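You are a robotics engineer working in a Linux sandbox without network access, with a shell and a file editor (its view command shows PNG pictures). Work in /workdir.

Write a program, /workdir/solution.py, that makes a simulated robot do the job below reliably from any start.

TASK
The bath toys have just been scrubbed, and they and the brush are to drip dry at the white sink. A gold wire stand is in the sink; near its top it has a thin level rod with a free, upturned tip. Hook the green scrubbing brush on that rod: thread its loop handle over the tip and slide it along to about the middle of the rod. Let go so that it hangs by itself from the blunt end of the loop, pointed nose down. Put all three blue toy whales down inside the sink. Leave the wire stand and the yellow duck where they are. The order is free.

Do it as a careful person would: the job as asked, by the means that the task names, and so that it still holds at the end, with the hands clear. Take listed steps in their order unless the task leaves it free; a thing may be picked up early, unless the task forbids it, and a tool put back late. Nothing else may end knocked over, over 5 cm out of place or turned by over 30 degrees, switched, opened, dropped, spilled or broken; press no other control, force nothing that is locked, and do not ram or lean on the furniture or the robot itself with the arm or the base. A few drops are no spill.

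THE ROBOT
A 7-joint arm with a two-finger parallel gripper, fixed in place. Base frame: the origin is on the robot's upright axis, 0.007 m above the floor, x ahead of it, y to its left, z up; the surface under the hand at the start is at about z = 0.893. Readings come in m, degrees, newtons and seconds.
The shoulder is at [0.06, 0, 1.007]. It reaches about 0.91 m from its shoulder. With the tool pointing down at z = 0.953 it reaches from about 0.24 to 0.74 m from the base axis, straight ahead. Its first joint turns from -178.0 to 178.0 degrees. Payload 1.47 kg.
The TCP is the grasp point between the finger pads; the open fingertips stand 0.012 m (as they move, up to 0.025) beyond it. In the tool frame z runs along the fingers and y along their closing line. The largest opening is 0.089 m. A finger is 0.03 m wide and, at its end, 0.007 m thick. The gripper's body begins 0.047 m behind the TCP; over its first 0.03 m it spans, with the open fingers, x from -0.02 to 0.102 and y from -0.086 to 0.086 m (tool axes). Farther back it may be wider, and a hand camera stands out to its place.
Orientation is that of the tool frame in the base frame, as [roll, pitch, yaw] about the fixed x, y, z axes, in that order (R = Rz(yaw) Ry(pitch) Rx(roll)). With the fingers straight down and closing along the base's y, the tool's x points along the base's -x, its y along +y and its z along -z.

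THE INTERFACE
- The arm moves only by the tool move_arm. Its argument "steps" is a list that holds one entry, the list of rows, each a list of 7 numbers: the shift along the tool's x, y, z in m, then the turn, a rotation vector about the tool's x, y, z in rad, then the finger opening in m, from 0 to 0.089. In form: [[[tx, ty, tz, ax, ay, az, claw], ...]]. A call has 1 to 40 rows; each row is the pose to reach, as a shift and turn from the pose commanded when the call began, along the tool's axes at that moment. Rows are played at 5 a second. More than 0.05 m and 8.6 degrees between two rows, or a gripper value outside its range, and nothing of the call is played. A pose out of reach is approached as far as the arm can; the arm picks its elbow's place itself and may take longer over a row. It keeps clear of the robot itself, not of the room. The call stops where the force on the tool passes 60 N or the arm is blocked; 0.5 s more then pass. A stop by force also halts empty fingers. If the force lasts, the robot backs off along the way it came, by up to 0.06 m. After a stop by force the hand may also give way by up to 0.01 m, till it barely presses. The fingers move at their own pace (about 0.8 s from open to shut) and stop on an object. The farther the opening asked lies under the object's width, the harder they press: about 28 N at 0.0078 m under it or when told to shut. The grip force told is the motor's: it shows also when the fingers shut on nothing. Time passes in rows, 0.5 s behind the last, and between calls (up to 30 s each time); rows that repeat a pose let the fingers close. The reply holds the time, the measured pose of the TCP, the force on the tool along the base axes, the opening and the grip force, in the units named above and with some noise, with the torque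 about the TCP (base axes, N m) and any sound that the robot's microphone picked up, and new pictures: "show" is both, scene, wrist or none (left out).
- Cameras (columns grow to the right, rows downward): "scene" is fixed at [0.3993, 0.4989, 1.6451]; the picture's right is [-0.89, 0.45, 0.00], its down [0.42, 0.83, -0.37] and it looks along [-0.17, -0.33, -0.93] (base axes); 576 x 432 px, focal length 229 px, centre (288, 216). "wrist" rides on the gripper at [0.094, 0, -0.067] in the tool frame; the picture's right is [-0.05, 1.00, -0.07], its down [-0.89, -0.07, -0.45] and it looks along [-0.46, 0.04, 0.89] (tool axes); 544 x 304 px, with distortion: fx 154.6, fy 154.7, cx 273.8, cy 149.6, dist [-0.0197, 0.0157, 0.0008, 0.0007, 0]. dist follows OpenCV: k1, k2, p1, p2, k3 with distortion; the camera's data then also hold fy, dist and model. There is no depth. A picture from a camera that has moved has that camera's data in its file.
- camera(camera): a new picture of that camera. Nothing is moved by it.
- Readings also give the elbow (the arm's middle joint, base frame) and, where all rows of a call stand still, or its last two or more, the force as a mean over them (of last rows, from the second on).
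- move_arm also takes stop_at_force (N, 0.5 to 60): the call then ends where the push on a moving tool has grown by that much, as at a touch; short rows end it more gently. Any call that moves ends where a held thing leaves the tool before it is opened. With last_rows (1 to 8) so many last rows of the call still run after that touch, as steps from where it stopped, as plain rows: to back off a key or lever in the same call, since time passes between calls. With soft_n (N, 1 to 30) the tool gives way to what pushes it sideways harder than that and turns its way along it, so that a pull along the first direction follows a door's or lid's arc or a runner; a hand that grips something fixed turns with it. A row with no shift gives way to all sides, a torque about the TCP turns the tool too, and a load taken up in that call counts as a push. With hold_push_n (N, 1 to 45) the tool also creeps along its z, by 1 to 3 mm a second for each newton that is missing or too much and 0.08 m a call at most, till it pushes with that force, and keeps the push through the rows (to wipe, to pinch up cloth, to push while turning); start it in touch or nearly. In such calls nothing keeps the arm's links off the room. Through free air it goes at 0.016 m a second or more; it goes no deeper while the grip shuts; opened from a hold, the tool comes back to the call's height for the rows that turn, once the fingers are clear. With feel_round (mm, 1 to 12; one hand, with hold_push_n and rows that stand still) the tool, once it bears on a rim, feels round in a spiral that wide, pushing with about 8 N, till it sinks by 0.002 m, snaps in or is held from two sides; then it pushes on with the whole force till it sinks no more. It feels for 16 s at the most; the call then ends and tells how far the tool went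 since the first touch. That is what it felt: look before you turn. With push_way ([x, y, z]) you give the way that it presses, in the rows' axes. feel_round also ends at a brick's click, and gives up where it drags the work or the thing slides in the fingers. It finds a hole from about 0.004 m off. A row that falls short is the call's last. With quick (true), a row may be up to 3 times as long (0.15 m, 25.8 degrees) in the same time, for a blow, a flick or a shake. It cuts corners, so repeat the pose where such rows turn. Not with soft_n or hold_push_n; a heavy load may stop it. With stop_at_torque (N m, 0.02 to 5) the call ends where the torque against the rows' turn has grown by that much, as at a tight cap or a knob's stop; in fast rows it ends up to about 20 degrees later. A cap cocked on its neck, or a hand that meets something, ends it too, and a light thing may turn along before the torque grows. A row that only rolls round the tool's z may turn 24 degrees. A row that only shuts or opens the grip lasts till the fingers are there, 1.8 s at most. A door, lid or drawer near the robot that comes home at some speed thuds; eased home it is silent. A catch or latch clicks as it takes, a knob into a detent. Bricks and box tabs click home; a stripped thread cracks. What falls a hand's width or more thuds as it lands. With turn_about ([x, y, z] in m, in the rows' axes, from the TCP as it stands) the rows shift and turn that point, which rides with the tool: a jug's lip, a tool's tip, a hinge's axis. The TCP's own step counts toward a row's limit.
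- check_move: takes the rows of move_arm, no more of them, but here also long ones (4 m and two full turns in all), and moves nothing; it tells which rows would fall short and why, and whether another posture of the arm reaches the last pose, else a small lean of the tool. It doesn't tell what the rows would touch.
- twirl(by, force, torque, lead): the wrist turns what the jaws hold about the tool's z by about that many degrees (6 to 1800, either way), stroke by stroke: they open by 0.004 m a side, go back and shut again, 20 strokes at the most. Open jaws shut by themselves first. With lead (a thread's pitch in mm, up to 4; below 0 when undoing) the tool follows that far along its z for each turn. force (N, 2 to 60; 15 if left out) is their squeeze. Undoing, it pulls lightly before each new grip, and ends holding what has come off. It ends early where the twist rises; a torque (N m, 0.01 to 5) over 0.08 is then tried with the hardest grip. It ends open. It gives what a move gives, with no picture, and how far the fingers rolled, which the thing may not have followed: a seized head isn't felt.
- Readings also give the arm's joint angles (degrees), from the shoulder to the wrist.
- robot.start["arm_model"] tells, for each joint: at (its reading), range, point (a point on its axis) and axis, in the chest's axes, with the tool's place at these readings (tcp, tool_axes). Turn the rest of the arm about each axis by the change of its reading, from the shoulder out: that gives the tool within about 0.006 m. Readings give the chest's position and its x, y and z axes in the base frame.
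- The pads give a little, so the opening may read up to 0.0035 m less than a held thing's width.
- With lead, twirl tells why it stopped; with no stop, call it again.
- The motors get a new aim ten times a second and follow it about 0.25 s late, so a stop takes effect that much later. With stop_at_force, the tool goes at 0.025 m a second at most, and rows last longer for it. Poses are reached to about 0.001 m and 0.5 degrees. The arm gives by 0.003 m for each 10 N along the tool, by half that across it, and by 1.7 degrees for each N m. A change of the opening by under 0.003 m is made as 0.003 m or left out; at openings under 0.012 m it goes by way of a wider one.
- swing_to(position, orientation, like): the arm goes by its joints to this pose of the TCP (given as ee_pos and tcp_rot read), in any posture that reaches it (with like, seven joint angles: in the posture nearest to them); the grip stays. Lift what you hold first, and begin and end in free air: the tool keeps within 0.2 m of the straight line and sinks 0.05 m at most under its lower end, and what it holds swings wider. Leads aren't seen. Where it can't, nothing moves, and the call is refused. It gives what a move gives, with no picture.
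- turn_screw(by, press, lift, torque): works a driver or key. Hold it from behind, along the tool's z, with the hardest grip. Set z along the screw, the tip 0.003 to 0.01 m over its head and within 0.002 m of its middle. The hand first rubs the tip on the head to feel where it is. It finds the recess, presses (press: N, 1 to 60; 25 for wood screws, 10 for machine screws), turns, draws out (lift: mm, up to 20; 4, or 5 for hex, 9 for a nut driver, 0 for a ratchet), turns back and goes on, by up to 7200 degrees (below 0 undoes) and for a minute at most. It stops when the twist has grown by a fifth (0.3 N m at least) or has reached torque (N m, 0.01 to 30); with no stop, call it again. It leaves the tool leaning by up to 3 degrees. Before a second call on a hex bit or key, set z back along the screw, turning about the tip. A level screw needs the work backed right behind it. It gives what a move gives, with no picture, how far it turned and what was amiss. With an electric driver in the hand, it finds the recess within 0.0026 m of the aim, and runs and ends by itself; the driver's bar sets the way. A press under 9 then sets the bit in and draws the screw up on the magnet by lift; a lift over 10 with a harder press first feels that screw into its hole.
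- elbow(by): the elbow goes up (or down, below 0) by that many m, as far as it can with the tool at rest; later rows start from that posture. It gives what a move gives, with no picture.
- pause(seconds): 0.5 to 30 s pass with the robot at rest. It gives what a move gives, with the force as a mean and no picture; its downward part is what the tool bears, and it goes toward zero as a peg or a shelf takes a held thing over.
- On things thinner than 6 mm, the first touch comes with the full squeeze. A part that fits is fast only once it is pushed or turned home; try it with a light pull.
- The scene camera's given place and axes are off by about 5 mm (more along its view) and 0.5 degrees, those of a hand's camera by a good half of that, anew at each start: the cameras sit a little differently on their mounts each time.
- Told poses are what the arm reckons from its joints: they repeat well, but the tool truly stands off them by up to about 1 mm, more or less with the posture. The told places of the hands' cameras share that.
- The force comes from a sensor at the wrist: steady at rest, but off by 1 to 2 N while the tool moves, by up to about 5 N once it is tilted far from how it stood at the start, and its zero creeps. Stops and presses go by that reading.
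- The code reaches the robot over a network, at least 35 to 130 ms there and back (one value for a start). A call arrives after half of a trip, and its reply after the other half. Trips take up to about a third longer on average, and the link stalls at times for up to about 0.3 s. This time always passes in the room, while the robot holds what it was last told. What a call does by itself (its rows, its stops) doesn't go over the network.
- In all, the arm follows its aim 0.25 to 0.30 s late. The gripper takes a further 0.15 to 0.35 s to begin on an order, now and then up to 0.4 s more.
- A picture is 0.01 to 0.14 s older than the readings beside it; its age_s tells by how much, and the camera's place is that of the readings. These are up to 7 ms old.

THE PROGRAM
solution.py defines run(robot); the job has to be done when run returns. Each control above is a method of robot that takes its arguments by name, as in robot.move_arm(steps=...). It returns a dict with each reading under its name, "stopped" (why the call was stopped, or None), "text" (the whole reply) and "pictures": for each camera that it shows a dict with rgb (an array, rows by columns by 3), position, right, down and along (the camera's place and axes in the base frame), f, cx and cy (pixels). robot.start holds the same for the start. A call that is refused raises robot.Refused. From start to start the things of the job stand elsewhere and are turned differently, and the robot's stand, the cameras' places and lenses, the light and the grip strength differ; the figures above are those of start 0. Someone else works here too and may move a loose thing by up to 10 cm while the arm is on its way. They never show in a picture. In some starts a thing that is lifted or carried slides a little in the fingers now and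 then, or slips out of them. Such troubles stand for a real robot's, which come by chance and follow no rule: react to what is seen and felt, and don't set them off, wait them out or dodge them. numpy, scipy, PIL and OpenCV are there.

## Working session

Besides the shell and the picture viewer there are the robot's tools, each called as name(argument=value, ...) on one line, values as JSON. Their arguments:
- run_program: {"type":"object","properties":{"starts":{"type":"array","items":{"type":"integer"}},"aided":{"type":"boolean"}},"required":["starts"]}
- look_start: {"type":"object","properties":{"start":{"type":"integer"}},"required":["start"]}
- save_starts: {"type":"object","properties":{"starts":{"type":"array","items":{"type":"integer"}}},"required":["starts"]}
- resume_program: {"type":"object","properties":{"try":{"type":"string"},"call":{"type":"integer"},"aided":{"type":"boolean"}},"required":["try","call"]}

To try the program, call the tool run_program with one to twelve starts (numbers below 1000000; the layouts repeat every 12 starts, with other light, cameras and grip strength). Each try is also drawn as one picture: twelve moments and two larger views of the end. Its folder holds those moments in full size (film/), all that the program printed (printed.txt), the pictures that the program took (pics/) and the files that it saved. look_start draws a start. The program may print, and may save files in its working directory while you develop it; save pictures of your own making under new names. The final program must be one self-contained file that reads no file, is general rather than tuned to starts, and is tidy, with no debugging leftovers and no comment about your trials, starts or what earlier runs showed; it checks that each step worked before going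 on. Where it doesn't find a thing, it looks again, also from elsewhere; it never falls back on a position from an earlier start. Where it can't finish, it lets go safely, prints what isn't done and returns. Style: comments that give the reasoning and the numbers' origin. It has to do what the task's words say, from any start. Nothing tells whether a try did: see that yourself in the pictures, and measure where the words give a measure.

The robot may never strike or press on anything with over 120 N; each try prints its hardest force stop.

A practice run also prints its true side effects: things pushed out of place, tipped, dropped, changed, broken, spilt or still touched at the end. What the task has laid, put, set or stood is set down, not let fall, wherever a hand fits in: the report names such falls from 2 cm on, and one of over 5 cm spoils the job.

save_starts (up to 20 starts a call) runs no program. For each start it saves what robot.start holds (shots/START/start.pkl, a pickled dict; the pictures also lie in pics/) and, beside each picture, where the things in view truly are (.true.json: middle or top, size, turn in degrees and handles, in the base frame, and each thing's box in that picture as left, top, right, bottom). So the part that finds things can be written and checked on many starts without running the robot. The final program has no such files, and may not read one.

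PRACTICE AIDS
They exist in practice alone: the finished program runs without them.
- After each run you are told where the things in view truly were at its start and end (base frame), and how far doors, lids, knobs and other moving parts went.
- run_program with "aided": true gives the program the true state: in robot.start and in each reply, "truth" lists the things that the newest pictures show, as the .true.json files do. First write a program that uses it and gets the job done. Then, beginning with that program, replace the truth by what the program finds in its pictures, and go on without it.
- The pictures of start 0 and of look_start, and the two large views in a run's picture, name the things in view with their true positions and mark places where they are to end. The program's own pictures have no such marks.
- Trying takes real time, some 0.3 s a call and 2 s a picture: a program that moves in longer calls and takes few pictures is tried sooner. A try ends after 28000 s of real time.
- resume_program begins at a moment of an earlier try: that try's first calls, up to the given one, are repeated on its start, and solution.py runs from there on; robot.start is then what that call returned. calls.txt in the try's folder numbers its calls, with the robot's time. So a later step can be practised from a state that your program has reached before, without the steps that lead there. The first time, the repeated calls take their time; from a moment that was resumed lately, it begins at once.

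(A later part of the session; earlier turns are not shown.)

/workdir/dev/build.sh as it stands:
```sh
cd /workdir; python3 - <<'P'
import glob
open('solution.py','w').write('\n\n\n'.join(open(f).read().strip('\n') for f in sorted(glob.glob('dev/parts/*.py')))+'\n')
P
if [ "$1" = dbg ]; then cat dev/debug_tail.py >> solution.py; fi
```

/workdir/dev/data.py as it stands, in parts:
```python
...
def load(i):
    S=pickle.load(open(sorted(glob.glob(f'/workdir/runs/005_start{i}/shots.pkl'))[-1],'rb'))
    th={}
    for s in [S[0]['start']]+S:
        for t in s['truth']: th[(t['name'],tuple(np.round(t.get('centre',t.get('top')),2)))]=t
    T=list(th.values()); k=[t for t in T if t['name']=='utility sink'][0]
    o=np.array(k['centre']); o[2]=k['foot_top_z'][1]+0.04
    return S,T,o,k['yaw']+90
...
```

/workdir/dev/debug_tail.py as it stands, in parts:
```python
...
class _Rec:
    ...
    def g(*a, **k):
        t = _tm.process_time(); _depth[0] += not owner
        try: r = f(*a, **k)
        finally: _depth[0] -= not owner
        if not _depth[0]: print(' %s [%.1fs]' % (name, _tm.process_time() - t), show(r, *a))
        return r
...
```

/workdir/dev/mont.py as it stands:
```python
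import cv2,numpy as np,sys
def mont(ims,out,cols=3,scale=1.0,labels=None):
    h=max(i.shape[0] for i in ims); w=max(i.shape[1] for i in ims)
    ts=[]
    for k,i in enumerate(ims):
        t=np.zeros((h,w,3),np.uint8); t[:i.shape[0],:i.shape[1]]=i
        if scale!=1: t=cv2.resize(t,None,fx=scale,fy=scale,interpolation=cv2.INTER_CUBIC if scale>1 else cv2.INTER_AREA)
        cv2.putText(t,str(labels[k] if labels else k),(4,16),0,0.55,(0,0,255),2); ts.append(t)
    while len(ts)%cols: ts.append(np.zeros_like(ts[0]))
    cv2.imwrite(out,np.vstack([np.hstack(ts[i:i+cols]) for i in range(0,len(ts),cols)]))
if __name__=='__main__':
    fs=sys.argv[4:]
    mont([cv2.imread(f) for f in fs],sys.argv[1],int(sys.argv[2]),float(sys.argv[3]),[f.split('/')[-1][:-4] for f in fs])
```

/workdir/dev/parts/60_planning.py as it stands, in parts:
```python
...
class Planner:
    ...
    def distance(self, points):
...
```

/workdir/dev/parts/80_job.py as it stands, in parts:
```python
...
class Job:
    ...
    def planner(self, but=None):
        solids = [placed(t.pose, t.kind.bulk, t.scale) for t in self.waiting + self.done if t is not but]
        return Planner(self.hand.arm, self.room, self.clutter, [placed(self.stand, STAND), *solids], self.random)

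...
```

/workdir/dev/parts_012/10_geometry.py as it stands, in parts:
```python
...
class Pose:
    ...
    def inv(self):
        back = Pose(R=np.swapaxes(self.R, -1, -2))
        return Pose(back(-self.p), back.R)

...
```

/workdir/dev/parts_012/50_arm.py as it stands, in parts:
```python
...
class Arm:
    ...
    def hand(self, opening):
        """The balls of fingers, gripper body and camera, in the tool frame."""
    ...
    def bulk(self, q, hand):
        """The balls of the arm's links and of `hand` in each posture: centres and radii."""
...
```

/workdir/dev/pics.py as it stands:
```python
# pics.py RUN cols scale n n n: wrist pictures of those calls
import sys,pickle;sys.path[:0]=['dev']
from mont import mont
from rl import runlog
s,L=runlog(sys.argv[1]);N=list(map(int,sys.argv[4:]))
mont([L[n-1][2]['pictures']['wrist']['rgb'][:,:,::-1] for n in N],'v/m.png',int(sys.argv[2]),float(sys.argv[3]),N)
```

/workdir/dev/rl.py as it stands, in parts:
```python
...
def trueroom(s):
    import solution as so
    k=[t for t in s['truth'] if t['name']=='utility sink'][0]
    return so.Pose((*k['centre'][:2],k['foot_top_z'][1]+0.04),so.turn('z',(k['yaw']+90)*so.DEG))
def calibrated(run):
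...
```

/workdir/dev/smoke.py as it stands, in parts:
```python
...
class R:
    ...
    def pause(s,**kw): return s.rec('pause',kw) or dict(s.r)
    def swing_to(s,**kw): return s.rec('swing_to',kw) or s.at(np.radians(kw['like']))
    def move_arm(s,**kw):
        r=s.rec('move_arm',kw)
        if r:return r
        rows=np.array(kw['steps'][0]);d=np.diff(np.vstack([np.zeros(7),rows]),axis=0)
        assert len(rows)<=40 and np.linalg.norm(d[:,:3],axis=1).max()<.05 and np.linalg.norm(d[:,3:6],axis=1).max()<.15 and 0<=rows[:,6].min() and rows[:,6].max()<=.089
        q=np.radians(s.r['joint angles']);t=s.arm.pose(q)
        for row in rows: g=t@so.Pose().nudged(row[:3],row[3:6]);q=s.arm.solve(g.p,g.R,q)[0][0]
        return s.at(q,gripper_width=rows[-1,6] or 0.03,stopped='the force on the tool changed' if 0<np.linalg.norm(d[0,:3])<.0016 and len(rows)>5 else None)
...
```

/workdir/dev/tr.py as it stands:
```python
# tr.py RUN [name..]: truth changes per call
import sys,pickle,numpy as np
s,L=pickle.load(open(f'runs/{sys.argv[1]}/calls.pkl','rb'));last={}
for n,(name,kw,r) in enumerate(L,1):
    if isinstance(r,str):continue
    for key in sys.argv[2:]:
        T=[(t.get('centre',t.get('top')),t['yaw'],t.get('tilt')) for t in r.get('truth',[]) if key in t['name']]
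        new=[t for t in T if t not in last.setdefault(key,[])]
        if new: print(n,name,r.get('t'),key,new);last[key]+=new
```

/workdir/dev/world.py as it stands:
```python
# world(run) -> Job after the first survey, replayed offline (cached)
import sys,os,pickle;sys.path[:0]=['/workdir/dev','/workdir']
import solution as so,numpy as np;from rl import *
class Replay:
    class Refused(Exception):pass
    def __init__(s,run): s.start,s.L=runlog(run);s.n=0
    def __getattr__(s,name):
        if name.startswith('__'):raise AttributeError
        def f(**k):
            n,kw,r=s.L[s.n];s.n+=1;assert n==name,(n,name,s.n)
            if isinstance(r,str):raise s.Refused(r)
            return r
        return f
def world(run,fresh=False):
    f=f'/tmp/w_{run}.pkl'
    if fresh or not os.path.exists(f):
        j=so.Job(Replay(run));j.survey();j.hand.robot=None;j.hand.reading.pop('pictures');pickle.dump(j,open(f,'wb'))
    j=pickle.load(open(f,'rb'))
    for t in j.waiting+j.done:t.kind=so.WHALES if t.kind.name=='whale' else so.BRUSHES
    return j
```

```bash
cd /workdir && awk '/plan_whale_grip/{f=1} f' runs/013_start22/log.txt | grep -v -E "swing|route|fit_outline" | head -62 | cut -c1-150;  python3 dev/tr.py 013_start22 whale | cut -c1-120 | head -50
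```

```text
 plan_whale_grip [6.4s] cost 1.03 room[-0.352  0.618  0.056] z[ 0.405  0.037 -0.914] arm 60(#16) hand 56 fing 32
   #65 t94 move_ p[ 0.495 -0.285  1.086] q[-21   4   9 105 -54  80 106] F[0.4, 0.6, 0.2] w0.0759  
   #68 t100 move_ p[0.292 0.101 1.021] q[  37  -68   -1  161  -16   68 -140] F[-0.1, 0.3, -0.3] w0.0759  
   #70 t103 move_ p[0.298 0.101 0.976] q[  36  -68   -3  169  -19   60 -139] F[-0.2, 0.1, -0.2] w0.0759  
   #72 t105 move_ p[0.305 0.099 0.946] q[  35  -66   -6  173  -21   54 -141] F[-0.2, 0.0, -0.2] w0.0759  
   #74 t108 move_ p[0.305 0.099 0.946] q[  35  -66   -6  173  -21   54 -141] F[-0.3, 0.3, -0.3] w0.0248  
   #75 t110 move_ p[0.294 0.099 1.02 ] q[  38  -68   -3  162  -17   67 -143] F[-0.2, -0.1, -0.3] w0.0248  
 plan_setting_down [3.6s] cost 1.70 room[-0.2   -0.092 -0.27 ] z[-0.223 -0.117 -0.968] arm 9(#13) hand 6 fing 11
   #80 t128 move_ p[ 0.365 -0.62   0.653] q[-72  80  30  46 -49  66  85] F[0.0, 0.4, -0.2] w0.0248  
   #81 t131 move_ p[ 0.37  -0.621  0.632] q[-69  85  29  38 -48  67  84] F[0.1, 0.1, 0.0] w0.0248  
   #82 t135 move_ p[ 0.37  -0.622  0.615] q[-68  89  28  33 -47  67  82] F[-0.1, 0.2, 0.6] w0.0248  stopped in row 16: the force on the tool changed b
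   #83 t136 move_ p[ 0.37  -0.621  0.615] q[-68  89  28  34 -47  67  83] F[0.1, 0.2, 0.1] w0.0432  
   #84 t138 move_ p[ 0.361 -0.616  0.7  ] q[-74  71  29  54 -46  67  86] F[0.0, 0.3, 0.2] w0.0432  
 fit_standing [0.0s] whale [ 0.338 -0.62   0.561] rpy[  0   0 -98] s0.97 m0.85 d[-34. -13.  20.]
   #86 t142 move_ p[ 0.323 -0.599  1.022] q[-74  48  32  43 -37  98  73] F[-0.7, 0.0, 0.4] w0.0432  
 plan_whale_grip [11.1s] cost 1.02 room[-0.149  0.866  0.057] z[ 0.493 -0.047 -0.869] arm 162(#20) hand 26 fing 3
   #87 t155 move_ p[ 0.323 -0.599  1.021] q[-74  48  32  43 -38  98  73] F[-0.1, 0.3, -0.1] w0.0759  
   #92 t164 move_ p[0.519 0.326 1.023] q[  53    3  -11  112  -30   50 -111] F[-0.2, 0.3, -0.3] w0.0759  
   #94 t166 move_ p[0.525 0.325 0.977] q[  52    7  -11  114  -33   46 -106] F[-0.1, 0.2, -0.3] w0.0759  
   #96 t168 move_ p[0.533 0.325 0.949] q[  57   11  -17  115  -32   41 -105] F[-0.2, 0.2, -0.1] w0.0759  
   #98 t171 move_ p[0.533 0.325 0.949] q[  57   10  -17  115  -32   41 -105] F[-0.2, 0.3, -0.1] w0.0248  
   #99 t173 move_ p[0.52  0.329 1.022] q[  58    5  -15  109  -29   52 -109] F[-0.1, 0.1, -0.7] w0.0248  
 plan_setting_down [5.5s] cost 1.66 room[-0.184 -0.072 -0.269] z[-0.164 -0.025 -0.986] arm 9(#13) hand 7 fing 13
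   #104 t190 move_ p[ 0.381 -0.601  0.653] q[-73  80  32  47 -44  68  81] F[-0.2, 0.5, -0.2] w0.0248  
   #105 t192 move_ p[ 0.389 -0.603  0.636] q[-69  85  31  37 -43  69  80] F[0.1, 0.2, -0.2] w0.0248  
   #106 t195 move_ p[ 0.388 -0.603  0.621] q[-68  89  30  33 -42  70  78] F[-0.2, 0.1, 0.1] w0.0248  stopped in row 14: the force on the tool changed 
   #107 t197 move_ p[ 0.388 -0.603  0.621] q[-68  89  30  33 -42  70  78] F[-0.1, 0.2, -0.1] w0.0432  
   #108 t199 move_ p[ 0.373 -0.6    0.701] q[-75  71  31  54 -41  68  81] F[-0.3, 0.1, -0.3] w0.0432  
 fit_standing [0.0s] whale [ 0.379 -0.601  0.561] rpy[   0    0 -116] s1.01 m0.71 d[-11. -15.  20.]
   #110 t203 move_ p[ 0.311 -0.59   1.023] q[-76  48  34  40 -33 101  69] F[-0.2, 0.3, 0.0] w0.0432  
 plan_whale_grip [8.7s] cost 3.91 room[0.001 0.941 0.057] z[ 0.185  0.116 -0.976] arm 74(#18) hand 6 fing 4
   #111 t214 move_ p[ 0.311 -0.59   1.023] q[-77  48  34  41 -33 101  69] F[0.1, 0.2, 0.1] w0.0759  
   #118 t223 move_ p[0.68  0.382 1.022] q[ 31  54   4  32  -5  83 123] F[-0.1, 0.2, -0.1] w0.0759  
   #120 t225 move_ p[0.684 0.384 0.977] q[ 31  50   3  46  -5  72 124] F[-0.2, 0.0, 0.0] w0.0759  
   #122 t228 move_ p[0.686 0.385 0.946] q[ 31  50   3  51  -5  67 124] F[-0.1, 0.3, 0.0] w0.0759  
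   #124 t230 move_ p[0.686 0.386 0.946] q[ 31  50   3  51  -5  67 124] F[0.0, 0.3, -0.2] w0.0244  
   #125 t232 move_ p[0.682 0.384 1.021] q[ 32  57   3  25  -5  86 123] F[-0.2, 0.2, -0.2] w0.0244  
 plan_setting_down [4.3s] cost 10.73 room[ 0.003  0.147 -0.249] z[-0.251 -0.144 -0.957] arm -3(#16) hand 4 fing 26
   #131 t249 move_ p[ 0.593 -0.401  0.674] q[-24  77 -21  45   7  70 -44] F[-0.1, 0.3, -0.2] w0.0244  
   #132 t252 move_ p[ 0.598 -0.405  0.642] q[-27  88 -20  29   7  74 -43] F[0.0, 0.5, 0.0] w0.0244  
   #133 t254 move_ p[ 0.598 -0.405  0.642] q[-27  88 -20  29   7  74 -43] F[0.0, 0.6, 0.2] w0.0416  
   #134 t256 move_ p[ 0.591 -0.392  0.721] q[-22  68 -21  55   6  69 -45] F[0.1, 0.5, 0.2] w0.0421  
 fit_standing [0.0s] whale [ 0.582 -0.463  0.561] rpy[ 0  0 13] s0.99 m0.77 d[-44. -56.  20.]
   #136 t259 move_ p[ 0.563 -0.343  1.041] q[-19  45 -24  41   3 105 -48] F[0.2, 0.5, 0.0] w0.0416  
   #139 t266 move_ p[ 0.199 -0.582  1.222] q[ -75   33   -4   30    3  106 -169] F[-0.1, 0.4, 0.0] w0.0888  
 refine_stand [0.1s] [ 0.469 -0.404  1.076] yaw -12.5 share 0.79
 find_hanging [0.1s] brush [-0.    -0.034 -0.07 ] rpy[-1 64 88] s1.00 m0.89
 find_things [0.2s] 
     whale [ 0.588 -0.466  0.561] rpy[  0   0 180] s1.01 m0.72
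     whale [ 0.353 -0.617  0.562] rpy[ 0  0 27] s1.13 m0.61
 find_things [0.4s] 
     whale [0.68  0.033 0.911] rpy[   0    0 -106] s1.04 m0.58
     whale [ 0.668 -0.084  0.911] rpy[ 0  0 91] s1.05 m0.58
     whale [0.778 0.025 0.911] rpy[   0    0 -101] s1.02 m0.54
     whale [ 0.771 -0.106  0.911] rpy[  0   0 168] s1.05 m0.53
     whale [0.749 0.558 0.911] rpy[   0    0 -145] s0.99 m0.22
 find_things [0.2s] 
     brush [0.591 0.406 0.891] rpy[  0   0 -94] s1.00 m0.55
   #167 t298 move_ p[ 0.226 -0.575  1.221] q[-73  32  -2  32   1 104 167] F[0.2, 0.3, 0.1] w0.0888  
 refine_stand [0.0s] [ 0.469 -0.405  1.075] yaw -12.9 share 0.70
 find_hanging [0.1s] brush [ 0.001 -0.034 -0.07 ] rpy[-3 64 89] s1.00 m0.88
 find_things [0.2s] 
1 camera None whale [([0.334, 0.102, 0.918], 91.0, 0), ([0.565, 0.318, 0.918], 78.0, 0), ([0.686, 0.355, 0.918], -2.0, 0
74 move_arm 107.6 whale [([0.334, 0.101, 0.918], 95.0, 0)]
75 move_arm 109.5 whale [([0.324, 0.101, 0.992], 95.0, 0)]
76 swing_to 116.3 whale [([0.463, 0.185, 1.156], 94.0, 11)]
77 swing_to 119.2 whale [([0.519, -0.13, 1.186], -49.0, 31)]
78 swing_to 122.1 whale [([0.309, -0.436, 1.171], 155.0, 38)]
79 swing_to 124.3 whale [([0.322, -0.588, 0.982], 144.0, 37)]
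80 move_arm 128.4 whale [([0.364, -0.609, 0.613], 145.0, 37)]
81 move_arm 130.7 whale [([0.369, -0.611, 0.593], 144.0, 37)]
82 move_arm 134.6 whale [([0.369, -0.612, 0.575], 145.0, 37)]
83 move_arm 136.5 whale [([0.332, -0.622, 0.566], 171.0, 58)]
84 move_arm 138.4 whale [([0.333, -0.624, 0.566], 161.0, 57)]
86 move_arm 142.2 whale [([0.333, -0.624, 0.566], 162.0, 57)]
99 move_arm 172.6 whale [([0.553, 0.321, 0.991], 78.0, 0)]
100 swing_to 181.0 whale [([0.635, -0.058, 1.2], -44.0, 45)]
101 swing_to 183.4 whale [([0.412, -0.334, 1.369], -166.0, 69)]
102 swing_to 185.1 whale [([0.317, -0.441, 1.129], 145.0, 36)]
103 swing_to 186.5 whale [([0.311, -0.579, 0.979], 145.0, 36)]
104 move_arm 190.5 whale [([0.381, -0.589, 0.609], 145.0, 36)]
105 move_arm 192.0 whale [([0.389, -0.592, 0.591], 145.0, 36)]
106 move_arm 195.3 whale [([0.389, -0.591, 0.576], 145.0, 36)]
107 move_arm 197.2 whale [([0.377, -0.603, 0.568], 153.0, 0)]
125 move_arm 231.6 whale [([0.682, 0.353, 0.992], -2.0, 0)]
126 swing_to 238.1 whale [([0.61, 0.278, 1.143], 2.0, 4)]
128 swing_to 240.5 whale [([0.669, 0.071, 1.137], 35.0, 18)]
129 swing_to 242.5 whale [([0.643, -0.115, 1.129], 71.0, 24)]
130 swing_to 245.2 whale [([0.59, -0.343, 1.009], 102.0, 19)]
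131 move_arm 249.2 whale [([0.618, -0.403, 0.641], 102.0, 19)]
132 move_arm 252.0 whale [([0.623, -0.407, 0.609], 102.0, 19)]
133 move_arm 253.9 whale [([0.582, -0.466, 0.563], -92.0, 111)]
```

```bash
cd /workdir && grep -B22 -A2 "Looking again" runs/013_start34/log.txt | cut -c1-170;  python3 dev/tr.py 013_start34 whale sponge | cut -c1-120 | tail -22; grep -A3 find_things runs/013_start34/log.txt | sed -n 9,22p
```

```text
 fit_standing [0.0s] whale [ 0.362 -0.6    0.564] rpy[   0    0 -158] s1.02 m0.78 d[-15.  -5.  20.]
   #109 t190 move_ p[ 0.31  -0.575  1.029] q[-75  45  30  44 -31 102 -70] F[-0.4, 0.2, 0.1] w0.0425  
 plan_whale_grip [12.5s] cost 0.81 room[0.005 0.907 0.037] z[ 0.285 -0.121 -0.951] arm 109(#18) hand 14 fing 9
   #110 t204 move_ p[ 0.31  -0.575  1.029] q[-75  45  30  44 -31 102 -70] F[-0.4, 0.0, 0.3] w0.0762  
 route [0.4s] 3 risk 0.00
   #111 t206 swing p[ 0.295 -0.553  1.228] q[-73  17  16  59 -18  86 -71] F[-0.3, -0.1, 0.5] w0.0762 dq [ 2  0 -2 -1  1  0  0] 
   #112 t208 swing p[ 0.641 -0.236  1.203] q[-22  20   6  59 -14  82 -80] F[-0.1, -0.1, 0.0] w0.0762 dq [0 0 0 0 0 0 0] 
   #113 t210 swing p[0.66  0.253 1.183] q[ 28  23  -2  58 -11  78 -88] F[-0.6, -0.1, -0.2] w0.0762 dq [-1  0  1  0 -1  0  1] 
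   #114 t211 swing p[0.675 0.355 1.007] q[ 36  49  -1  42 -16  82 -88] F[-0.7, 0.4, 0.0] w0.0762 dq [-2  0  4 -1 -3  1  1] 
 fit_outline [0.0s] whale [0.686 0.348 0.913] rpy[ 0  0 96] s0.96 m0.87 d[-1.1 -0.1 -1. ] a[-0.  -0.2  9.1]
   #116 t212 move_ p[0.675 0.352 1.004] q[ 36  43  -2  54 -14  73 -96] F[-0.2, 0.0, -0.1] w0.0762  
 fit_outline [0.0s] whale [0.686 0.348 0.913] rpy[ 0  0 97] s0.96 m0.88 d[-0.6  0.1 -0.5] a[-0.  -0.1  0.4]
   #118 t215 move_ p[0.68  0.349 0.961] q[ 35  43  -2  60 -14  66 -95] F[-0.4, 0.1, 0.1] w0.0762  
 fit_outline [0.0s] whale [0.687 0.348 0.913] rpy[ 0  0 97] s0.96 m0.87 d[ 0.1 -1.2 -0.3] a[-0.1 -0.1  0.5]
   #120 t218 move_ p[0.684 0.35  0.931] q[ 34  44  -2  63 -14  62 -95] F[-0.1, 0.2, -0.1] w0.0762  
 fit_outline [0.0s] whale [0.688 0.348 0.913] rpy[ 0  0 92] s0.96 m0.89 d[-0.3 -0.9 -0.7] a[-0.   0.1 -5.6]
   #122 t219 move_ p[0.684 0.35  0.932] q[ 34  44  -2  63 -14  62 -95] F[0.0, 0.3, 0.5] w0.0603  
   #123 t221 move_ p[0.675 0.351 1.003] q[ 35  42  -1  54 -14  73 -97] F[-0.3, 0.2, -0.2] w0.0603  
 plan_setting_down [4.5s] cost 8.63 room[-0.171 -0.118 -0.282] z[-0.151 -0.315 -0.937] arm 0(#13) hand 26 fing 20
 route [0.5s] 3 risk 0.00
   #124 t227 swing p[0.667 0.328 0.921] q[ 34  50  -1  51 -15  78 -96] F[-1.9, 10.9, 44.2] w0.0485 dq [  8  25  -1  -2  -3 -11  -4] the held thing left the tool; the comm
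   #125 t228 move_ p[0.672 0.329 1.035] q[ 33  39   0  54 -14  76 -96] F[-0.1, -0.1, -0.8] w0.0000  
Looking again: the arm was stopped (the held thing left the tool; the commanded pose is now the measured one).
 route [0.3s] 3 risk 0.00
   #126 t230 swing p[0.63  0.319 1.126] q[ 34  30   1  55 -14  83 -95] F[-0.4, -0.1, -0.1] w0.0000 dq [-1  0  1  0 -1  0  0] 
1 camera None whale [([0.334, 0.102, 0.918], 91.0, 0), ([0.565, 0.318, 0.918], 78.0, 0), ([0.686, 0.355, 0.918], -2.0, 0
     brush [0.591 0.418 0.894] rpy[  0   0 -94] s1.00 m0.57
 plan_brush_grip [1.4s] cost 0.04 room[-0.1    0.518  0.088] z[-0.339  0.108 -0.935] arm 134(#18) hand 51 fing 64
--
 find_things [0.2s] 
     whale [ 0.359 -0.6    0.564] rpy[   0    0 -152] s1.10 m0.70
 find_things [0.6s] 
     whale [0.794 0.032 0.914] rpy[  0   0 157] s1.06 m0.62
     whale [ 0.778 -0.109  0.914] rpy[   0    0 -160] s1.08 m0.60
     whale [0.677 0.037 0.914] rpy[   0    0 -112] s1.04 m0.58
--
 find_things [0.2s] 
     brush [0.533 0.516 0.894] rpy[ 0  0 49] s1.00 m0.51
 route [0.0s] 1 risk 0.00
   #157 t268 swing p[ 0.23  -0.572  1.21 ] q[ -76   34    6   31   -4  106 -167] F[0.1, 0.1, 0.4] w0.0888 dq [-2  0  6  0 -4  0  1] Traceback (most recent call last):
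  File "/workdir/dev/tr.py", line 7, in <module>
    T=[(t.get('centre',t.get('top')),t['yaw'],t.get('tilt')) for t in r.get('truth',[]) if key in t['name']]
                                     ~^^^^^^^
KeyError: 'yaw'
```

```bash
cd /workdir && sed -i "s/t\['yaw'\]/t.get('yaw')/" dev/tr.py; python3 dev/tr.py 013_start34 whale sponge | cut -c1-120 | tail -24; python3 - <<'E'
import pickle
s,L=pickle.load(open('runs/013_start34/calls.pkl','rb'))
for n in (123,124,125):
    k=L[n-1];print(k[0],k[1] if k[0]=='swing_to' else k[1]['steps'][0][-1]);print(k[2]['text'][:700])
E
python3 dev/pics.py 013_start34 2 1.2 115 117 119 121
```

```text
77 swing_to 113.3 whale [([0.502, -0.225, 1.198], -88.0, 38)]
78 swing_to 115.7 whale [([0.303, -0.455, 1.156], 153.0, 44)]
79 swing_to 117.8 whale [([0.319, -0.6, 0.98], 151.0, 43)]
80 move_arm 122.4 whale [([0.362, -0.62, 0.611], 151.0, 43)]
81 move_arm 123.8 whale [([0.365, -0.621, 0.592], 151.0, 44)]
82 move_arm 127.3 whale [([0.366, -0.621, 0.575], 151.0, 43)]
83 move_arm 129.6 whale [([0.33, -0.647, 0.566], 178.0, 58)]
84 move_arm 131.5 whale [([0.331, -0.649, 0.566], 173.0, 57)]
98 move_arm 161.5 whale [([0.565, 0.318, 0.918], 77.0, 0)]
99 move_arm 163.1 whale [([0.553, 0.32, 0.991], 77.0, 0)]
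100 swing_to 170.1 whale [([0.53, -0.166, 1.329], 72.0, 31)]
101 swing_to 172.4 whale [([0.319, -0.526, 1.265], 103.0, 47)]
102 swing_to 173.8 whale [([0.316, -0.572, 0.977], 103.0, 43)]
103 move_arm 177.8 whale [([0.372, -0.593, 0.609], 103.0, 43)]
104 move_arm 179.2 whale [([0.377, -0.598, 0.589], 103.0, 43)]
105 move_arm 182.1 whale [([0.377, -0.598, 0.577], 103.0, 43)]
106 move_arm 183.9 whale [([0.377, -0.601, 0.576], 103.0, 43)]
107 move_arm 185.5 whale [([0.329, -0.649, 0.566], -173.0, 57), ([0.356, -0.603, 0.568], 110.0, 0)]
122 move_arm 219.4 whale [([0.684, 0.352, 0.918], 1.0, 1)]
123 move_arm 220.9 whale [([0.675, 0.353, 0.99], 1.0, 1)]
124 swing_to 226.9 whale [([0.639, 0.421, 0.961], -33.0, 153)]
124 swing_to 226.9 sponge [([0.576, 0.434, 0.912], None, None)]
125 move_arm 228.1 whale [([0.627, 0.798, 0.917], -118.0, 65)]
125 move_arm 228.1 sponge [([0.537, 0.524, 0.912], None, None)]
move_arm [-0.013407919315841565, 0.005836413028630916, -0.07264337228869311, 0.0007741865329719442, -0.002861661782193551, 0.0020037140521776604, 0.0]
t: 220.9
ee_pos: [0.675, 0.3515, 1.0032]
tcp_rot: [171.5, 15.7, 132.9]
force: [-0.3, 0.2, -0.2]
torque: [-0.02, -0.06, -0.02]
gripper_width: 0.0603
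finger_force: 22.7
joint angles: [34.6, 42.5, -1.0, 54.1, -13.9, 72.8, -97.2]
elbow: [0.255, 0.1339, 1.188]
joints allow a turn about the tool's z of: [290.0, -80.0]
chest position: [0.0003, 0.0001, 1.007]
chest axes: [[1.0, 0.0, -0.0001], [0.0, 1.0, -0.0001], [0.0001, 0.0001, 1.0]]
swing_to {'position': [0.6366813284251065, 0.22734476342291418, 1.1728788500666107], 'like': [25.5942657098067, 25.248382492297523, 0.8730577106227569, 53.3258606061977, -12.128159574402542, 89.43496148574832, -91.87100891394337], 'orientation': [168.1498124079127, 11.899116237589318, 115.8419608900112]}
t: 226.9
ee_pos: [0.6674, 0.328, 0.9207]
tcp_rot: [-177.9, 14.9, 132.5]
force: [-1.9, 10.9, 44.2]
torque: [1.85, -0.81, 0.59]
gripper_width: 0.0485
finger_force: 7.5
joint angles: [33.7, 50.3, -0.6, 51.4, -14.9, 78.4, -95.9]
elbow: [0.2759, 0.1429, 1.154]
chest position: [0.0009, 0.0002, 1.0069]
chest axes: [[1.0, -0.0006, -0.001], [0.0006, 1.0, -0.0005], [0.001, 0.0005, 1.0]]
stopped: the held thing left the tool; the commanded pose is now the measured one
move_arm [0, 0, 0, 0, 0, 0, 0.0]
t: 228.1
ee_pos: [0.6724, 0.3292, 1.0353]
tcp_rot: [171.1, 15.5, 129.5]
force: [-0.1, -0.1, -0.8]
mean force: [-0.09, -0.32, 0.53]
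torque: [0.01, -0.07, 0.0]
gripper_width: 0.0
finger_force: 19.2
joint angles: [32.9, 39.4, -0.2, 54.0, -14.5, 76.1, -95.7]
elbow: [0.2501, 0.123, 1.2]
joints allow a turn about the tool's z of: [290.0, -80.0]
chest position: [0.0, -0.0002, 1.0072]
chest axes: [[1.0, 0.0, -0.0001], [0.0, 1.0, 0.0], [0.0001, 0.0, 1.0]]
```

View /workdir/v/m.png

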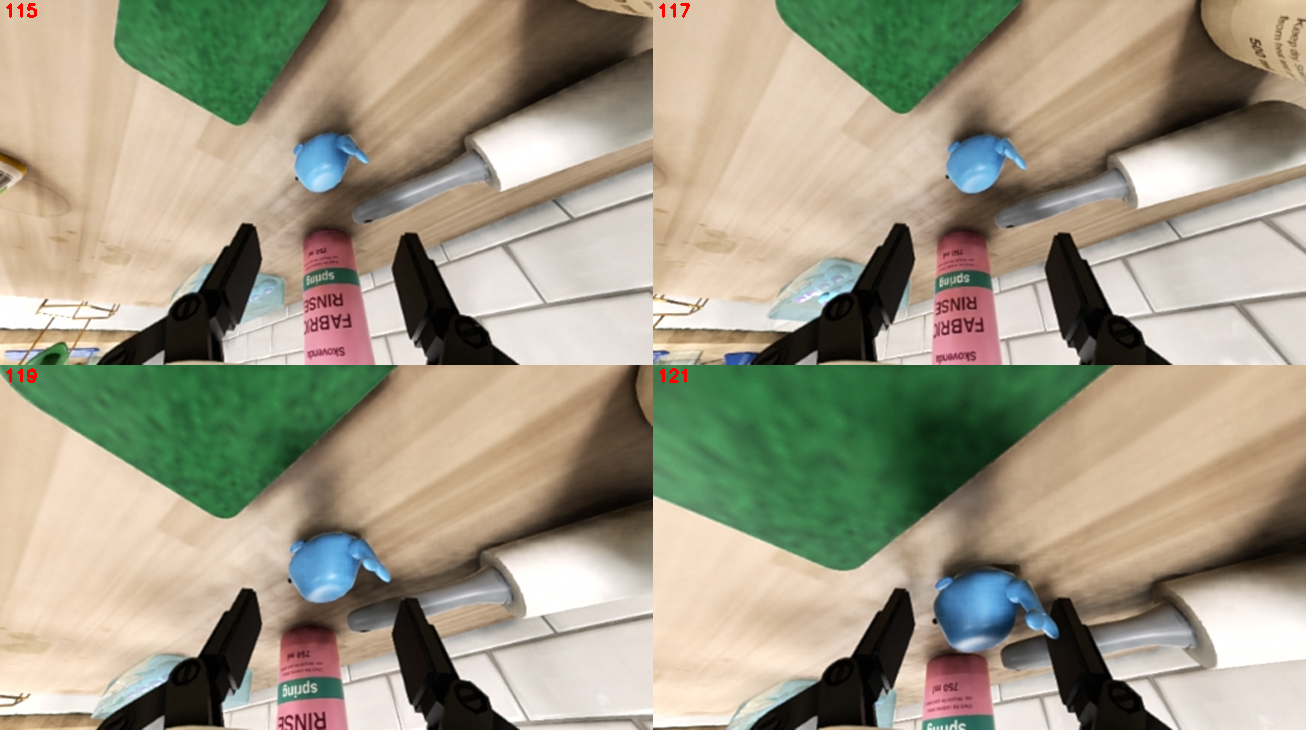

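```bash
cd /workdir
cat > solution.py <<'E'
import numpy as np
def show(r):
    print(r['t'],r['ee_pos'],r['force'],r['gripper_width'],r['finger_force'],r.get('stopped'),[(t['centre'],t['yaw'],t['tilt']) for t in r.get('truth',[]) if 'whale' in t['name'] and t['centre'][2]>0.8])
def run(robot):
    show(robot.start)
    for i in range(3): show(robot.pause(seconds=1.5))
    show(robot.swing_to(**{'position': [0.6366813284251065, 0.22734476342291418, 1.1728788500666107], 'like': [25.5942657098067, 25.248382492297523, 0.8730577106227569, 53.3258606061977, -12.128159574402542, 89.43496148574832, -91.87100891394337], 'orientation': [168.1498124079127, 11.899116237589318, 115.8419608900112]}))
    for i in range(2): show(robot.pause(seconds=1.0))
E
```

```text
(no output)
```

resume_program(try="013_start34", call=123, aided=true)

```text
start 34: the program ran to its end; ended at 231 s after 6 calls; force stops 0; side effects: toy whale2 was dropped, not set down; toy whale was let fall 5 cm into its place; picture: runs/014_start34/film.png
truly, at the start (base frame, m): scrubbing brush middle [0.539, -0.026, 0.937], turned 155.0 degrees; roll stand arm top [0.467, -0.403, 1.08], turned -103.0 degrees; toy whale middle [0.334, 0.102, 0.918], turned 91.0 degrees; utility sink middle [0.579, -0.549, 0.426], turned -96.0 degrees; toy whale middle [0.565, 0.318, 0.918], turned 78.0 degrees; toy whale middle [0.686, 0.355, 0.918], turned -2.0 degrees; sun lotion bottle flip lid middle [0.468, 0.204, 0.992], turned to -0.0 degrees (shut 0.0, open 150.0); sun lotion bottle middle [0.468, 0.204, 0.942], turned -9.0 degrees
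truly, at the end (base frame, m): scrubbing brush middle [0.469, -0.397, 1.025], turned 76.0 degrees; roll stand arm top [0.467, -0.403, 1.08], turned -103.0 degrees; utility sink middle [0.579, -0.549, 0.426], turned -96.0 degrees; toy whale middle [0.695, 0.449, 0.917], turned 17.0 degrees; sink sponge middle [0.592, 0.405, 0.912]; fabric rinse bottle middle [0.789, 0.217, 1.004], turned -117.0 degrees; toilet gel bottle middle [0.729, 0.527, 1.012], turned 12.0 degrees; lint roller middle [0.793, 0.414, 0.921], turned 70.0 degrees; lid middle [0.789, 0.217, 1.108], turned -117.0 degrees; toilet gel bottle flip lid middle [0.729, 0.527, 1.132], turned to -0.0 degrees (shut 0.0, open 150.0); sun lotion bottle flip lid middle [0.468, 0.204, 0.992], turned to -0.0 degrees (shut 0.0, open 150.0); rubber duck middle [0.441, 0.406, 0.915], turned 84.0 degrees; sun lotion bottle middle [0.468, 0.204, 0.942], turned -9.0 degrees; toilet roll middle [0.42, 0.522, 0.945], turned -117.0 degrees; capsule tub middle [0.724, -0.032, 0.92], turned -96.0 degrees; laundry capsule middle [0.675, -0.048, 0.909], turned 79.0 degrees
truly, parts that move: sun lotion bottle flip lid turns from 0 (shut) to 150 (open) degrees: -0 at the start, -0 to -0 on the way, -0 at the end; toilet gel bottle flip lid turns from 0 (shut) to 150 (open) degrees: -0 at the start, -0 to -0 on the way, -0 at the end; tap spout turns from 0 (shut) to 60 (open) degrees: 0 at the start, 0 to 0 on the way, 0 at the end; hot tap turns from 0 (shut) to 85 (open) degrees: 0 at the start, 0 to 0 on the way, 0 at the end; hand soap pump slides from 0 (shut) to 12 (open) mm: -0 at the start, -0 to -0 on the way, -0 at the end
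220.9 [0.6752, 0.3514, 1.0035] [-0.3, 0.2, -0.2] 0.0603 23.2 None [([0.675, 0.353, 0.99], 1.0, 1)]
223.0 [0.6756, 0.3514, 1.0043] [-0.6, -0.2, -0.2] 0.0603 23.4 None [([0.675, 0.353, 0.99], 1.0, 1)]
225.1 [0.6756, 0.3514, 1.0043] [-0.3, -0.1, 0.0] 0.0599 22.3 None [([0.675, 0.353, 0.99], 1.0, 1)]
227.1 [0.6756, 0.3514, 1.0045] [-0.4, -0.1, 0.2] 0.0496 0.1 None [([0.712, 0.449, 0.92], 34.0, 27)]
227.8 [0.6756, 0.3514, 1.0045] [-0.5, 0.0, 0.1] 0.0 2.1 the held thing left the tool; the commanded pose is now the measured one [([0.695, 0.448, 0.917], 11.0, 58)]
229.3 [0.6756, 0.3514, 1.0045] [-0.5, -0.2, 0.1] 0.0 19.0 None [([0.695, 0.45, 0.917], 19.0, 58)]
230.9 [0.6756, 0.3514, 1.0045] [-0.4, -0.1, 0.2] 0.0 19.5 None [([0.695, 0.449, 0.917], 17.0, 58)]
```

```bash
cd /workdir
cat > solution.py <<'E'
import numpy as np,pickle
from scipy.spatial.transform import Rotation
def run(robot):
    r=robot.start;log=[]
    def go(d):
        nonlocal r
        R=Rotation.from_euler('xyz',r['tcp_rot'],degrees=True).as_matrix();s=R.T@d;p=np.array(r['ee_pos'])
        n=int(np.linalg.norm(d)/0.01)+1
        r=robot.move_arm(steps=[[[*(s*k/n),0,0,0,0.0] for k in list(range(1,n+1))+[n]]])
        lag=np.array(r['ee_pos'])-p-d;log.append((r['joint angles'],r['ee_pos'],lag,r['stopped'],r['chest position']))
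        return np.linalg.norm(lag)>0.0018 or r['stopped']
    X=np.array([0.9945,-0.1045,0]);p0=np.array(r['ee_pos'])
    for d,n in ((np.array([0,0,-0.003]),9),(-0.003*X,14)):
        for i in range(n):
            if go(d): print('lag',i,log[-1]);break
    go(p0-r['ee_pos']);go(p0-r['ee_pos'])
    for i in range(20):
        if go(-0.003*X): print('lag',i,log[-1]);break
    go(p0-r['ee_pos'])
    pickle.dump(log,open('touch.pkl','wb'))
E
```

```text
(no output)
```

resume_program(try="012_start22", call=81, aided=true)

```text
start 22: the program ran to its end; ended at 141 s after 15 calls; force stops 0; side effects: toy whale0 is still touched; picture: runs/015_start22/film.png
truly, at the start (base frame, m): scrubbing brush middle [0.539, -0.026, 0.937], turned 155.0 degrees; roll stand arm top [0.467, -0.403, 1.08], turned -103.0 degrees; toy whale middle [0.334, 0.102, 0.918], turned 91.0 degrees; utility sink middle [0.579, -0.549, 0.426], turned -96.0 degrees; toy whale middle [0.565, 0.318, 0.918], turned 78.0 degrees; toy whale middle [0.686, 0.355, 0.918], turned -2.0 degrees; sun lotion bottle flip lid middle [0.468, 0.204, 0.992], turned to -0.0 degrees (shut 0.0, open 150.0); sun lotion bottle middle [0.468, 0.204, 0.942], turned -9.0 degrees; rubber duck middle [0.441, 0.406, 0.915], turned 84.0 degrees; toilet roll middle [0.42, 0.522, 0.945], turned -117.0 degrees; lid middle [0.789, 0.217, 1.108], turned -117.0 degrees; sink sponge middle [0.592, 0.405, 0.912]
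truly, at the end (base frame, m): scrubbing brush middle [0.47, -0.398, 1.025], turned 77.0 degrees; roll stand arm top [0.467, -0.403, 1.08], turned -103.0 degrees; toy whale middle [0.386, -0.612, 0.599], turned -38.0 degrees; utility sink middle [0.579, -0.549, 0.426], turned -96.0 degrees; toy whale middle [0.565, 0.318, 0.918], turned 78.0 degrees; toy whale middle [0.686, 0.355, 0.918], turned -2.0 degrees; toilet roll stand middle [0.466, -0.423, 0.87], turned -103.0 degrees
truly, parts that move: sun lotion bottle flip lid turns from 0 (shut) to 150 (open) degrees: -0 at the start, -0 to -0 on the way, -0 at the end; tap spout turns from 0 (shut) to 60 (open) degrees: 0 at the start, 0 to 0 on the way, 0 at the end; hot tap turns from 0 (shut) to 85 (open) degrees: 0 at the start, 0 to 0 on the way, 0 at the end
lag 3 ([-66.8, 90.6, 27.4, 35.0, -48.1, 61.9, 90.3], [0.3882, -0.6146, 0.5909], array([ 0.0013, -0.0004,  0.0012]), None, [0.0, -0.0001, 1.0071])
lag 0 ([-67.5, 89.3, 27.3, 37.7, -48.4, 60.9, 91.0], [0.3875, -0.6128, 0.5911], array([0.0022835, 0.0014865, 0.0002   ]), None, [0.0002, -0.0, 1.0071])
lag 6 ([-72.8, 82.9, 29.0, 49.6, -52.1, 58.4, 94.2], [0.3685, -0.612, 0.604], array([ 0.0017835, -0.0002135,  0.0009   ]), None, [0.0002, -0.0001, 1.0071])
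```

```bash
cd /workdir && sh dev/build.sh && cat > /tmp/a.py <<'E'
import sys,pickle;sys.path[:0]=['/workdir','/workdir/dev']
from solution import *
from world import world
from rl import *
np.set_printoptions(precision=4,suppress=True,linewidth=200)
j=world('012_start22');arm=j.hand.arm;room=j.room;P=j.planner()
s,_=pickle.load(open('runs/012_start22/calls.pkl','rb'));print(room.inv(trueroom(s).p))
for q,p,lag,st,ch in pickle.load(open('runs/015_start22/touch.pkl','rb')):
    c,rad=arm.bulk(np.radians([q]),arm.hand(0.04));g=(P.distance(c)-rad)[0]*1000
    print(room.inv(p),(room.R.T@lag*1000).round(1),g[11:17].round(1),ch)
E
python3 /tmp/a.py
```

```text
[-0.0004  0.0019  0.0068]
[-0.1838 -0.0841 -0.2906] [-0.1 -0.1 -1.4] [19.9  4.3 -3.4 10.  28.2  7.6] [0.0, -0.0001, 1.0071]
[-0.184  -0.0841 -0.2934] [-0.2 -0.   0.2] [16.6  1.1 -5.4  9.9 28.6  7.3] [0.0, -0.0001, 1.0071]
[-0.1841 -0.0842 -0.2965] [-0.1 -0.1 -0.1] [12.8 -2.5 -7.6  9.9 28.9  6.6] [0.0, -0.0001, 1.0071]
[-0.1828 -0.0845 -0.2983] [ 1.3 -0.3  1.2] [10.5 -4.5 -8.4 10.2 29.3  6.1] [0.0, -0.0001, 1.0071]
[-0.1837 -0.0828 -0.2981] [2.1 1.7 0.2] [12.5 -3.3 -8.7  9.3 28.   6.3] [0.0002, -0.0, 1.0071]
[-0.1865 -0.085  -0.2877] [-2.8 -1.  -1.5] [23.4  7.3 -2.5  8.3 26.   9.5] [0.0, -0.0001, 1.0071]
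[-0.184  -0.0845 -0.2861] [-0.2 -0.5  0.1] [23.9  8.2 -0.6 10.5 28.2  7.9] [0.0, -0.0001, 1.0071]
[-0.1866 -0.0843 -0.2862] [ 0.4  0.2 -0.1] [26.   9.5 -1.6  7.5 24.7  9.9] [0.0, -0.0001, 1.0071]
[-0.1903 -0.0846 -0.2862] [-0.7 -0.3  0. ] [26.9 10.  -3.1  4.6 21.6 11.9] [0.0, -0.0001, 1.0071]
[-0.1926 -0.0844 -0.2855] [0.7 0.3 0.7] [28.4 11.  -3.4  2.8 19.5 12.6] [0.0, -0.0001, 1.0071]
[-0.1959 -0.0845 -0.2855] [-0.3 -0.   0. ] [29.4 11.6 -5.  -1.2 15.2 15.7] [0.0, -0.0001, 1.0071]
[-0.1987 -0.0845 -0.2858] [ 0.3  0.  -0.3] [29.6 12.  -5.5 -3.2 12.5 17.8] [0.0, -0.0001, 1.0071]
[-0.2014 -0.0841 -0.2861] [ 0.2  0.4 -0.3] [30.7 12.6 -6.1 -6.   9.3 19.9] [0.0, -0.0001, 1.0071]
[-0.2026 -0.0841 -0.2852] [ 1.8 -0.   0.9] [31.3 12.9 -6.3 -7.1  8.1 20.4] [0.0002, -0.0001, 1.0071]
[-0.1862 -0.085  -0.2872] [-2.5 -1.  -1. ] [22.4  6.8 -1.9 10.  27.4  8.5] [0.0, -0.0001, 1.0071]
```

```bash
cd /workdir && cat > dev/stats.py <<'E'
# stats.py RUNPREFIX: margins of the checks
import sys,re,glob,pickle;sys.path[:0]=['/workdir','/workdir/dev']
import numpy as np
def vec(s):return np.array(s.split(),float)
for d in sorted(glob.glob(f'runs/{sys.argv[1]}*'),key=lambda d:int(d.split('start')[1])):
    T=open(d+'/log.txt').read();s,L=pickle.load(open(d+'/calls.pkl','rb'));o=d[5:]
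    m=re.findall(r'refine_room .*?\] \[(.*?)\] yaw (\S+) share (\S+)',T)[-1];room=vec(m[0])
    st=re.findall(r'refine_stand .*?\] \[(.*?)\] yaw (\S+) share (\S+)\n find_h',T)
    if 'truth' in s:
        tr={t['name']:t for r in [s]+[l[2] for l in L[:36] if not isinstance(l[2],str)] for t in r['truth']};k=tr['utility sink'];a=tr['roll stand arm']
        o+=' room%s stand%s'%(((room-(*k['centre'][:2],k['foot_top_z'][1]+.04))*1000).round().astype(int),((vec(st[0][0])-a['top'])*1000).round().astype(int))
    o+=' sh %s/%s'%(m[2],min(x[2] for x in st))
    c=re.findall(r'brush .* m(\S+) d.*\n refine_stand .*?\] \[(.*?)\] yaw (\S+) share (\S+)',T)
    if c:
        tips=np.array([vec(x[-3])[:2]-.068*np.array([np.cos(np.radians(float(x[-2]))),np.sin(np.radians(float(x[-2])))]) for x in [st[0]]+c])
        o+=' | hand %s sh %s tip %d'%(min(x[0] for x in c),min(x[3] for x in c),1000*np.linalg.norm(np.diff(tips,axis=0),axis=1).max())
    o+=' | rows '+','.join(re.findall(r'stopped in row (\d+): the force',T))
    o+=' | w '+','.join(w[3:5] for w in re.findall(r'w(0\.\d+) +\n plan_setting',T))
    lk=re.findall(r'fit_outline \S+ whale \[.{10,14} 0\.9\d* *\].* m(\S+)',T);o+=' look '+min(lk or ['-'])
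    o+=' set '+min(re.findall(r'fit_standing.* m(\S+)',T) or ['-'])
    f=T[T.rindex('find_hanging'):].split('find_things');o+=' | end '+','.join(x[2:] for x in re.findall(r' m(0\S+)',f[0]+f[1]))
    print(o)
E
python3 dev/stats.py 012
```

```text
012_start12 room[-1 -1  0] stand[ 1 -1  1] sh 0.95/0.71 | hand 0.92 sh 0.85 tip 2 | rows 11,10,12,10 | w 48,43,46 look 0.87 set - | end 90,79,74,72
012_start13 room[-1  0  3] stand[ 0 -1  2] sh 0.96/0.78 | hand 0.92 sh 0.79 tip 5 | rows 11,12,12,12 | w 50,44,46 look 0.86 set - | end 88,75,66,64
012_start14 room[-2 -1  2] stand[0 0 4] sh 0.91/0.80 | hand 0.93 sh 0.75 tip 3 | rows 11,11,9,8 | w 44,50,46 look 0.81 set - | end 91,79,77,72
012_start15 room[-2  2  2] stand[-2  1  3] sh 0.93/0.73 | hand 0.95 sh 0.75 tip 3 | rows 9,10,9,8 | w 43,45,48 look 0.89 set - | end 90,75,71,70
012_start16 room[-3  1  1] stand[-1  0  1] sh 0.89/0.72 | hand 0.96 sh 0.76 tip 4 | rows 10,8,9,10 | w 44,45,48 look 0.88 set - | end 91,73,69,60
012_start17 room[-1 -2 -3] stand[ 1 -1 -4] sh 0.92/0.69 | hand 0.96 sh 0.80 tip 3 | rows 7,13,11,12 | w 42,44,39 look 0.87 set - | end 91,72,71,70
012_start18 room[1 0 1] stand[ 0 -1  1] sh 0.97/0.77 | hand 0.94 sh 0.89 tip 3 | rows 3,10,9,10 | w 46,49,44 look 0.89 set - | end 89,75,72,63
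012_start19 room[ 0 -1 -4] stand[ 1  0 -5] sh 0.93/0.74 | hand 0.91 sh 0.75 tip 1 | rows 10,10,8,11 | w 44,46,50 look 0.88 set - | end 82,75,69,63
012_start20 room[-2 -2 -1] stand[ 0 -1  0] sh 0.93/0.80 | hand 0.91 sh 0.80 tip 1 | rows 10,12,12,11 | w 43,46,48 look 0.86 set - | end 84,75,73,69
012_start21 room[-1 -1 -3] stand[ 1 -1 -3] sh 0.97/0.81 | hand 0.94 sh 0.84 tip 3 | rows 9,10,10,10 | w 48,49,45 look 0.83 set - | end 88,72,68,63
012_start22 room[ 0 -2 -7] stand[ 2 -2 -6] sh 0.91/0.76 | hand 0.92 sh 0.74 tip 3 | rows 8 | w 39,41,43 look 0.84 set - | end 88,67,67,60
012_start23 room[-1 -1 -3] stand[ 1 -1 -3] sh 0.89/0.75 | hand 0.92 sh 0.78 tip 1 | rows 11,11,12,9 | w 46,45,49 look 0.87 set - | end 89,62,61,57,31
```

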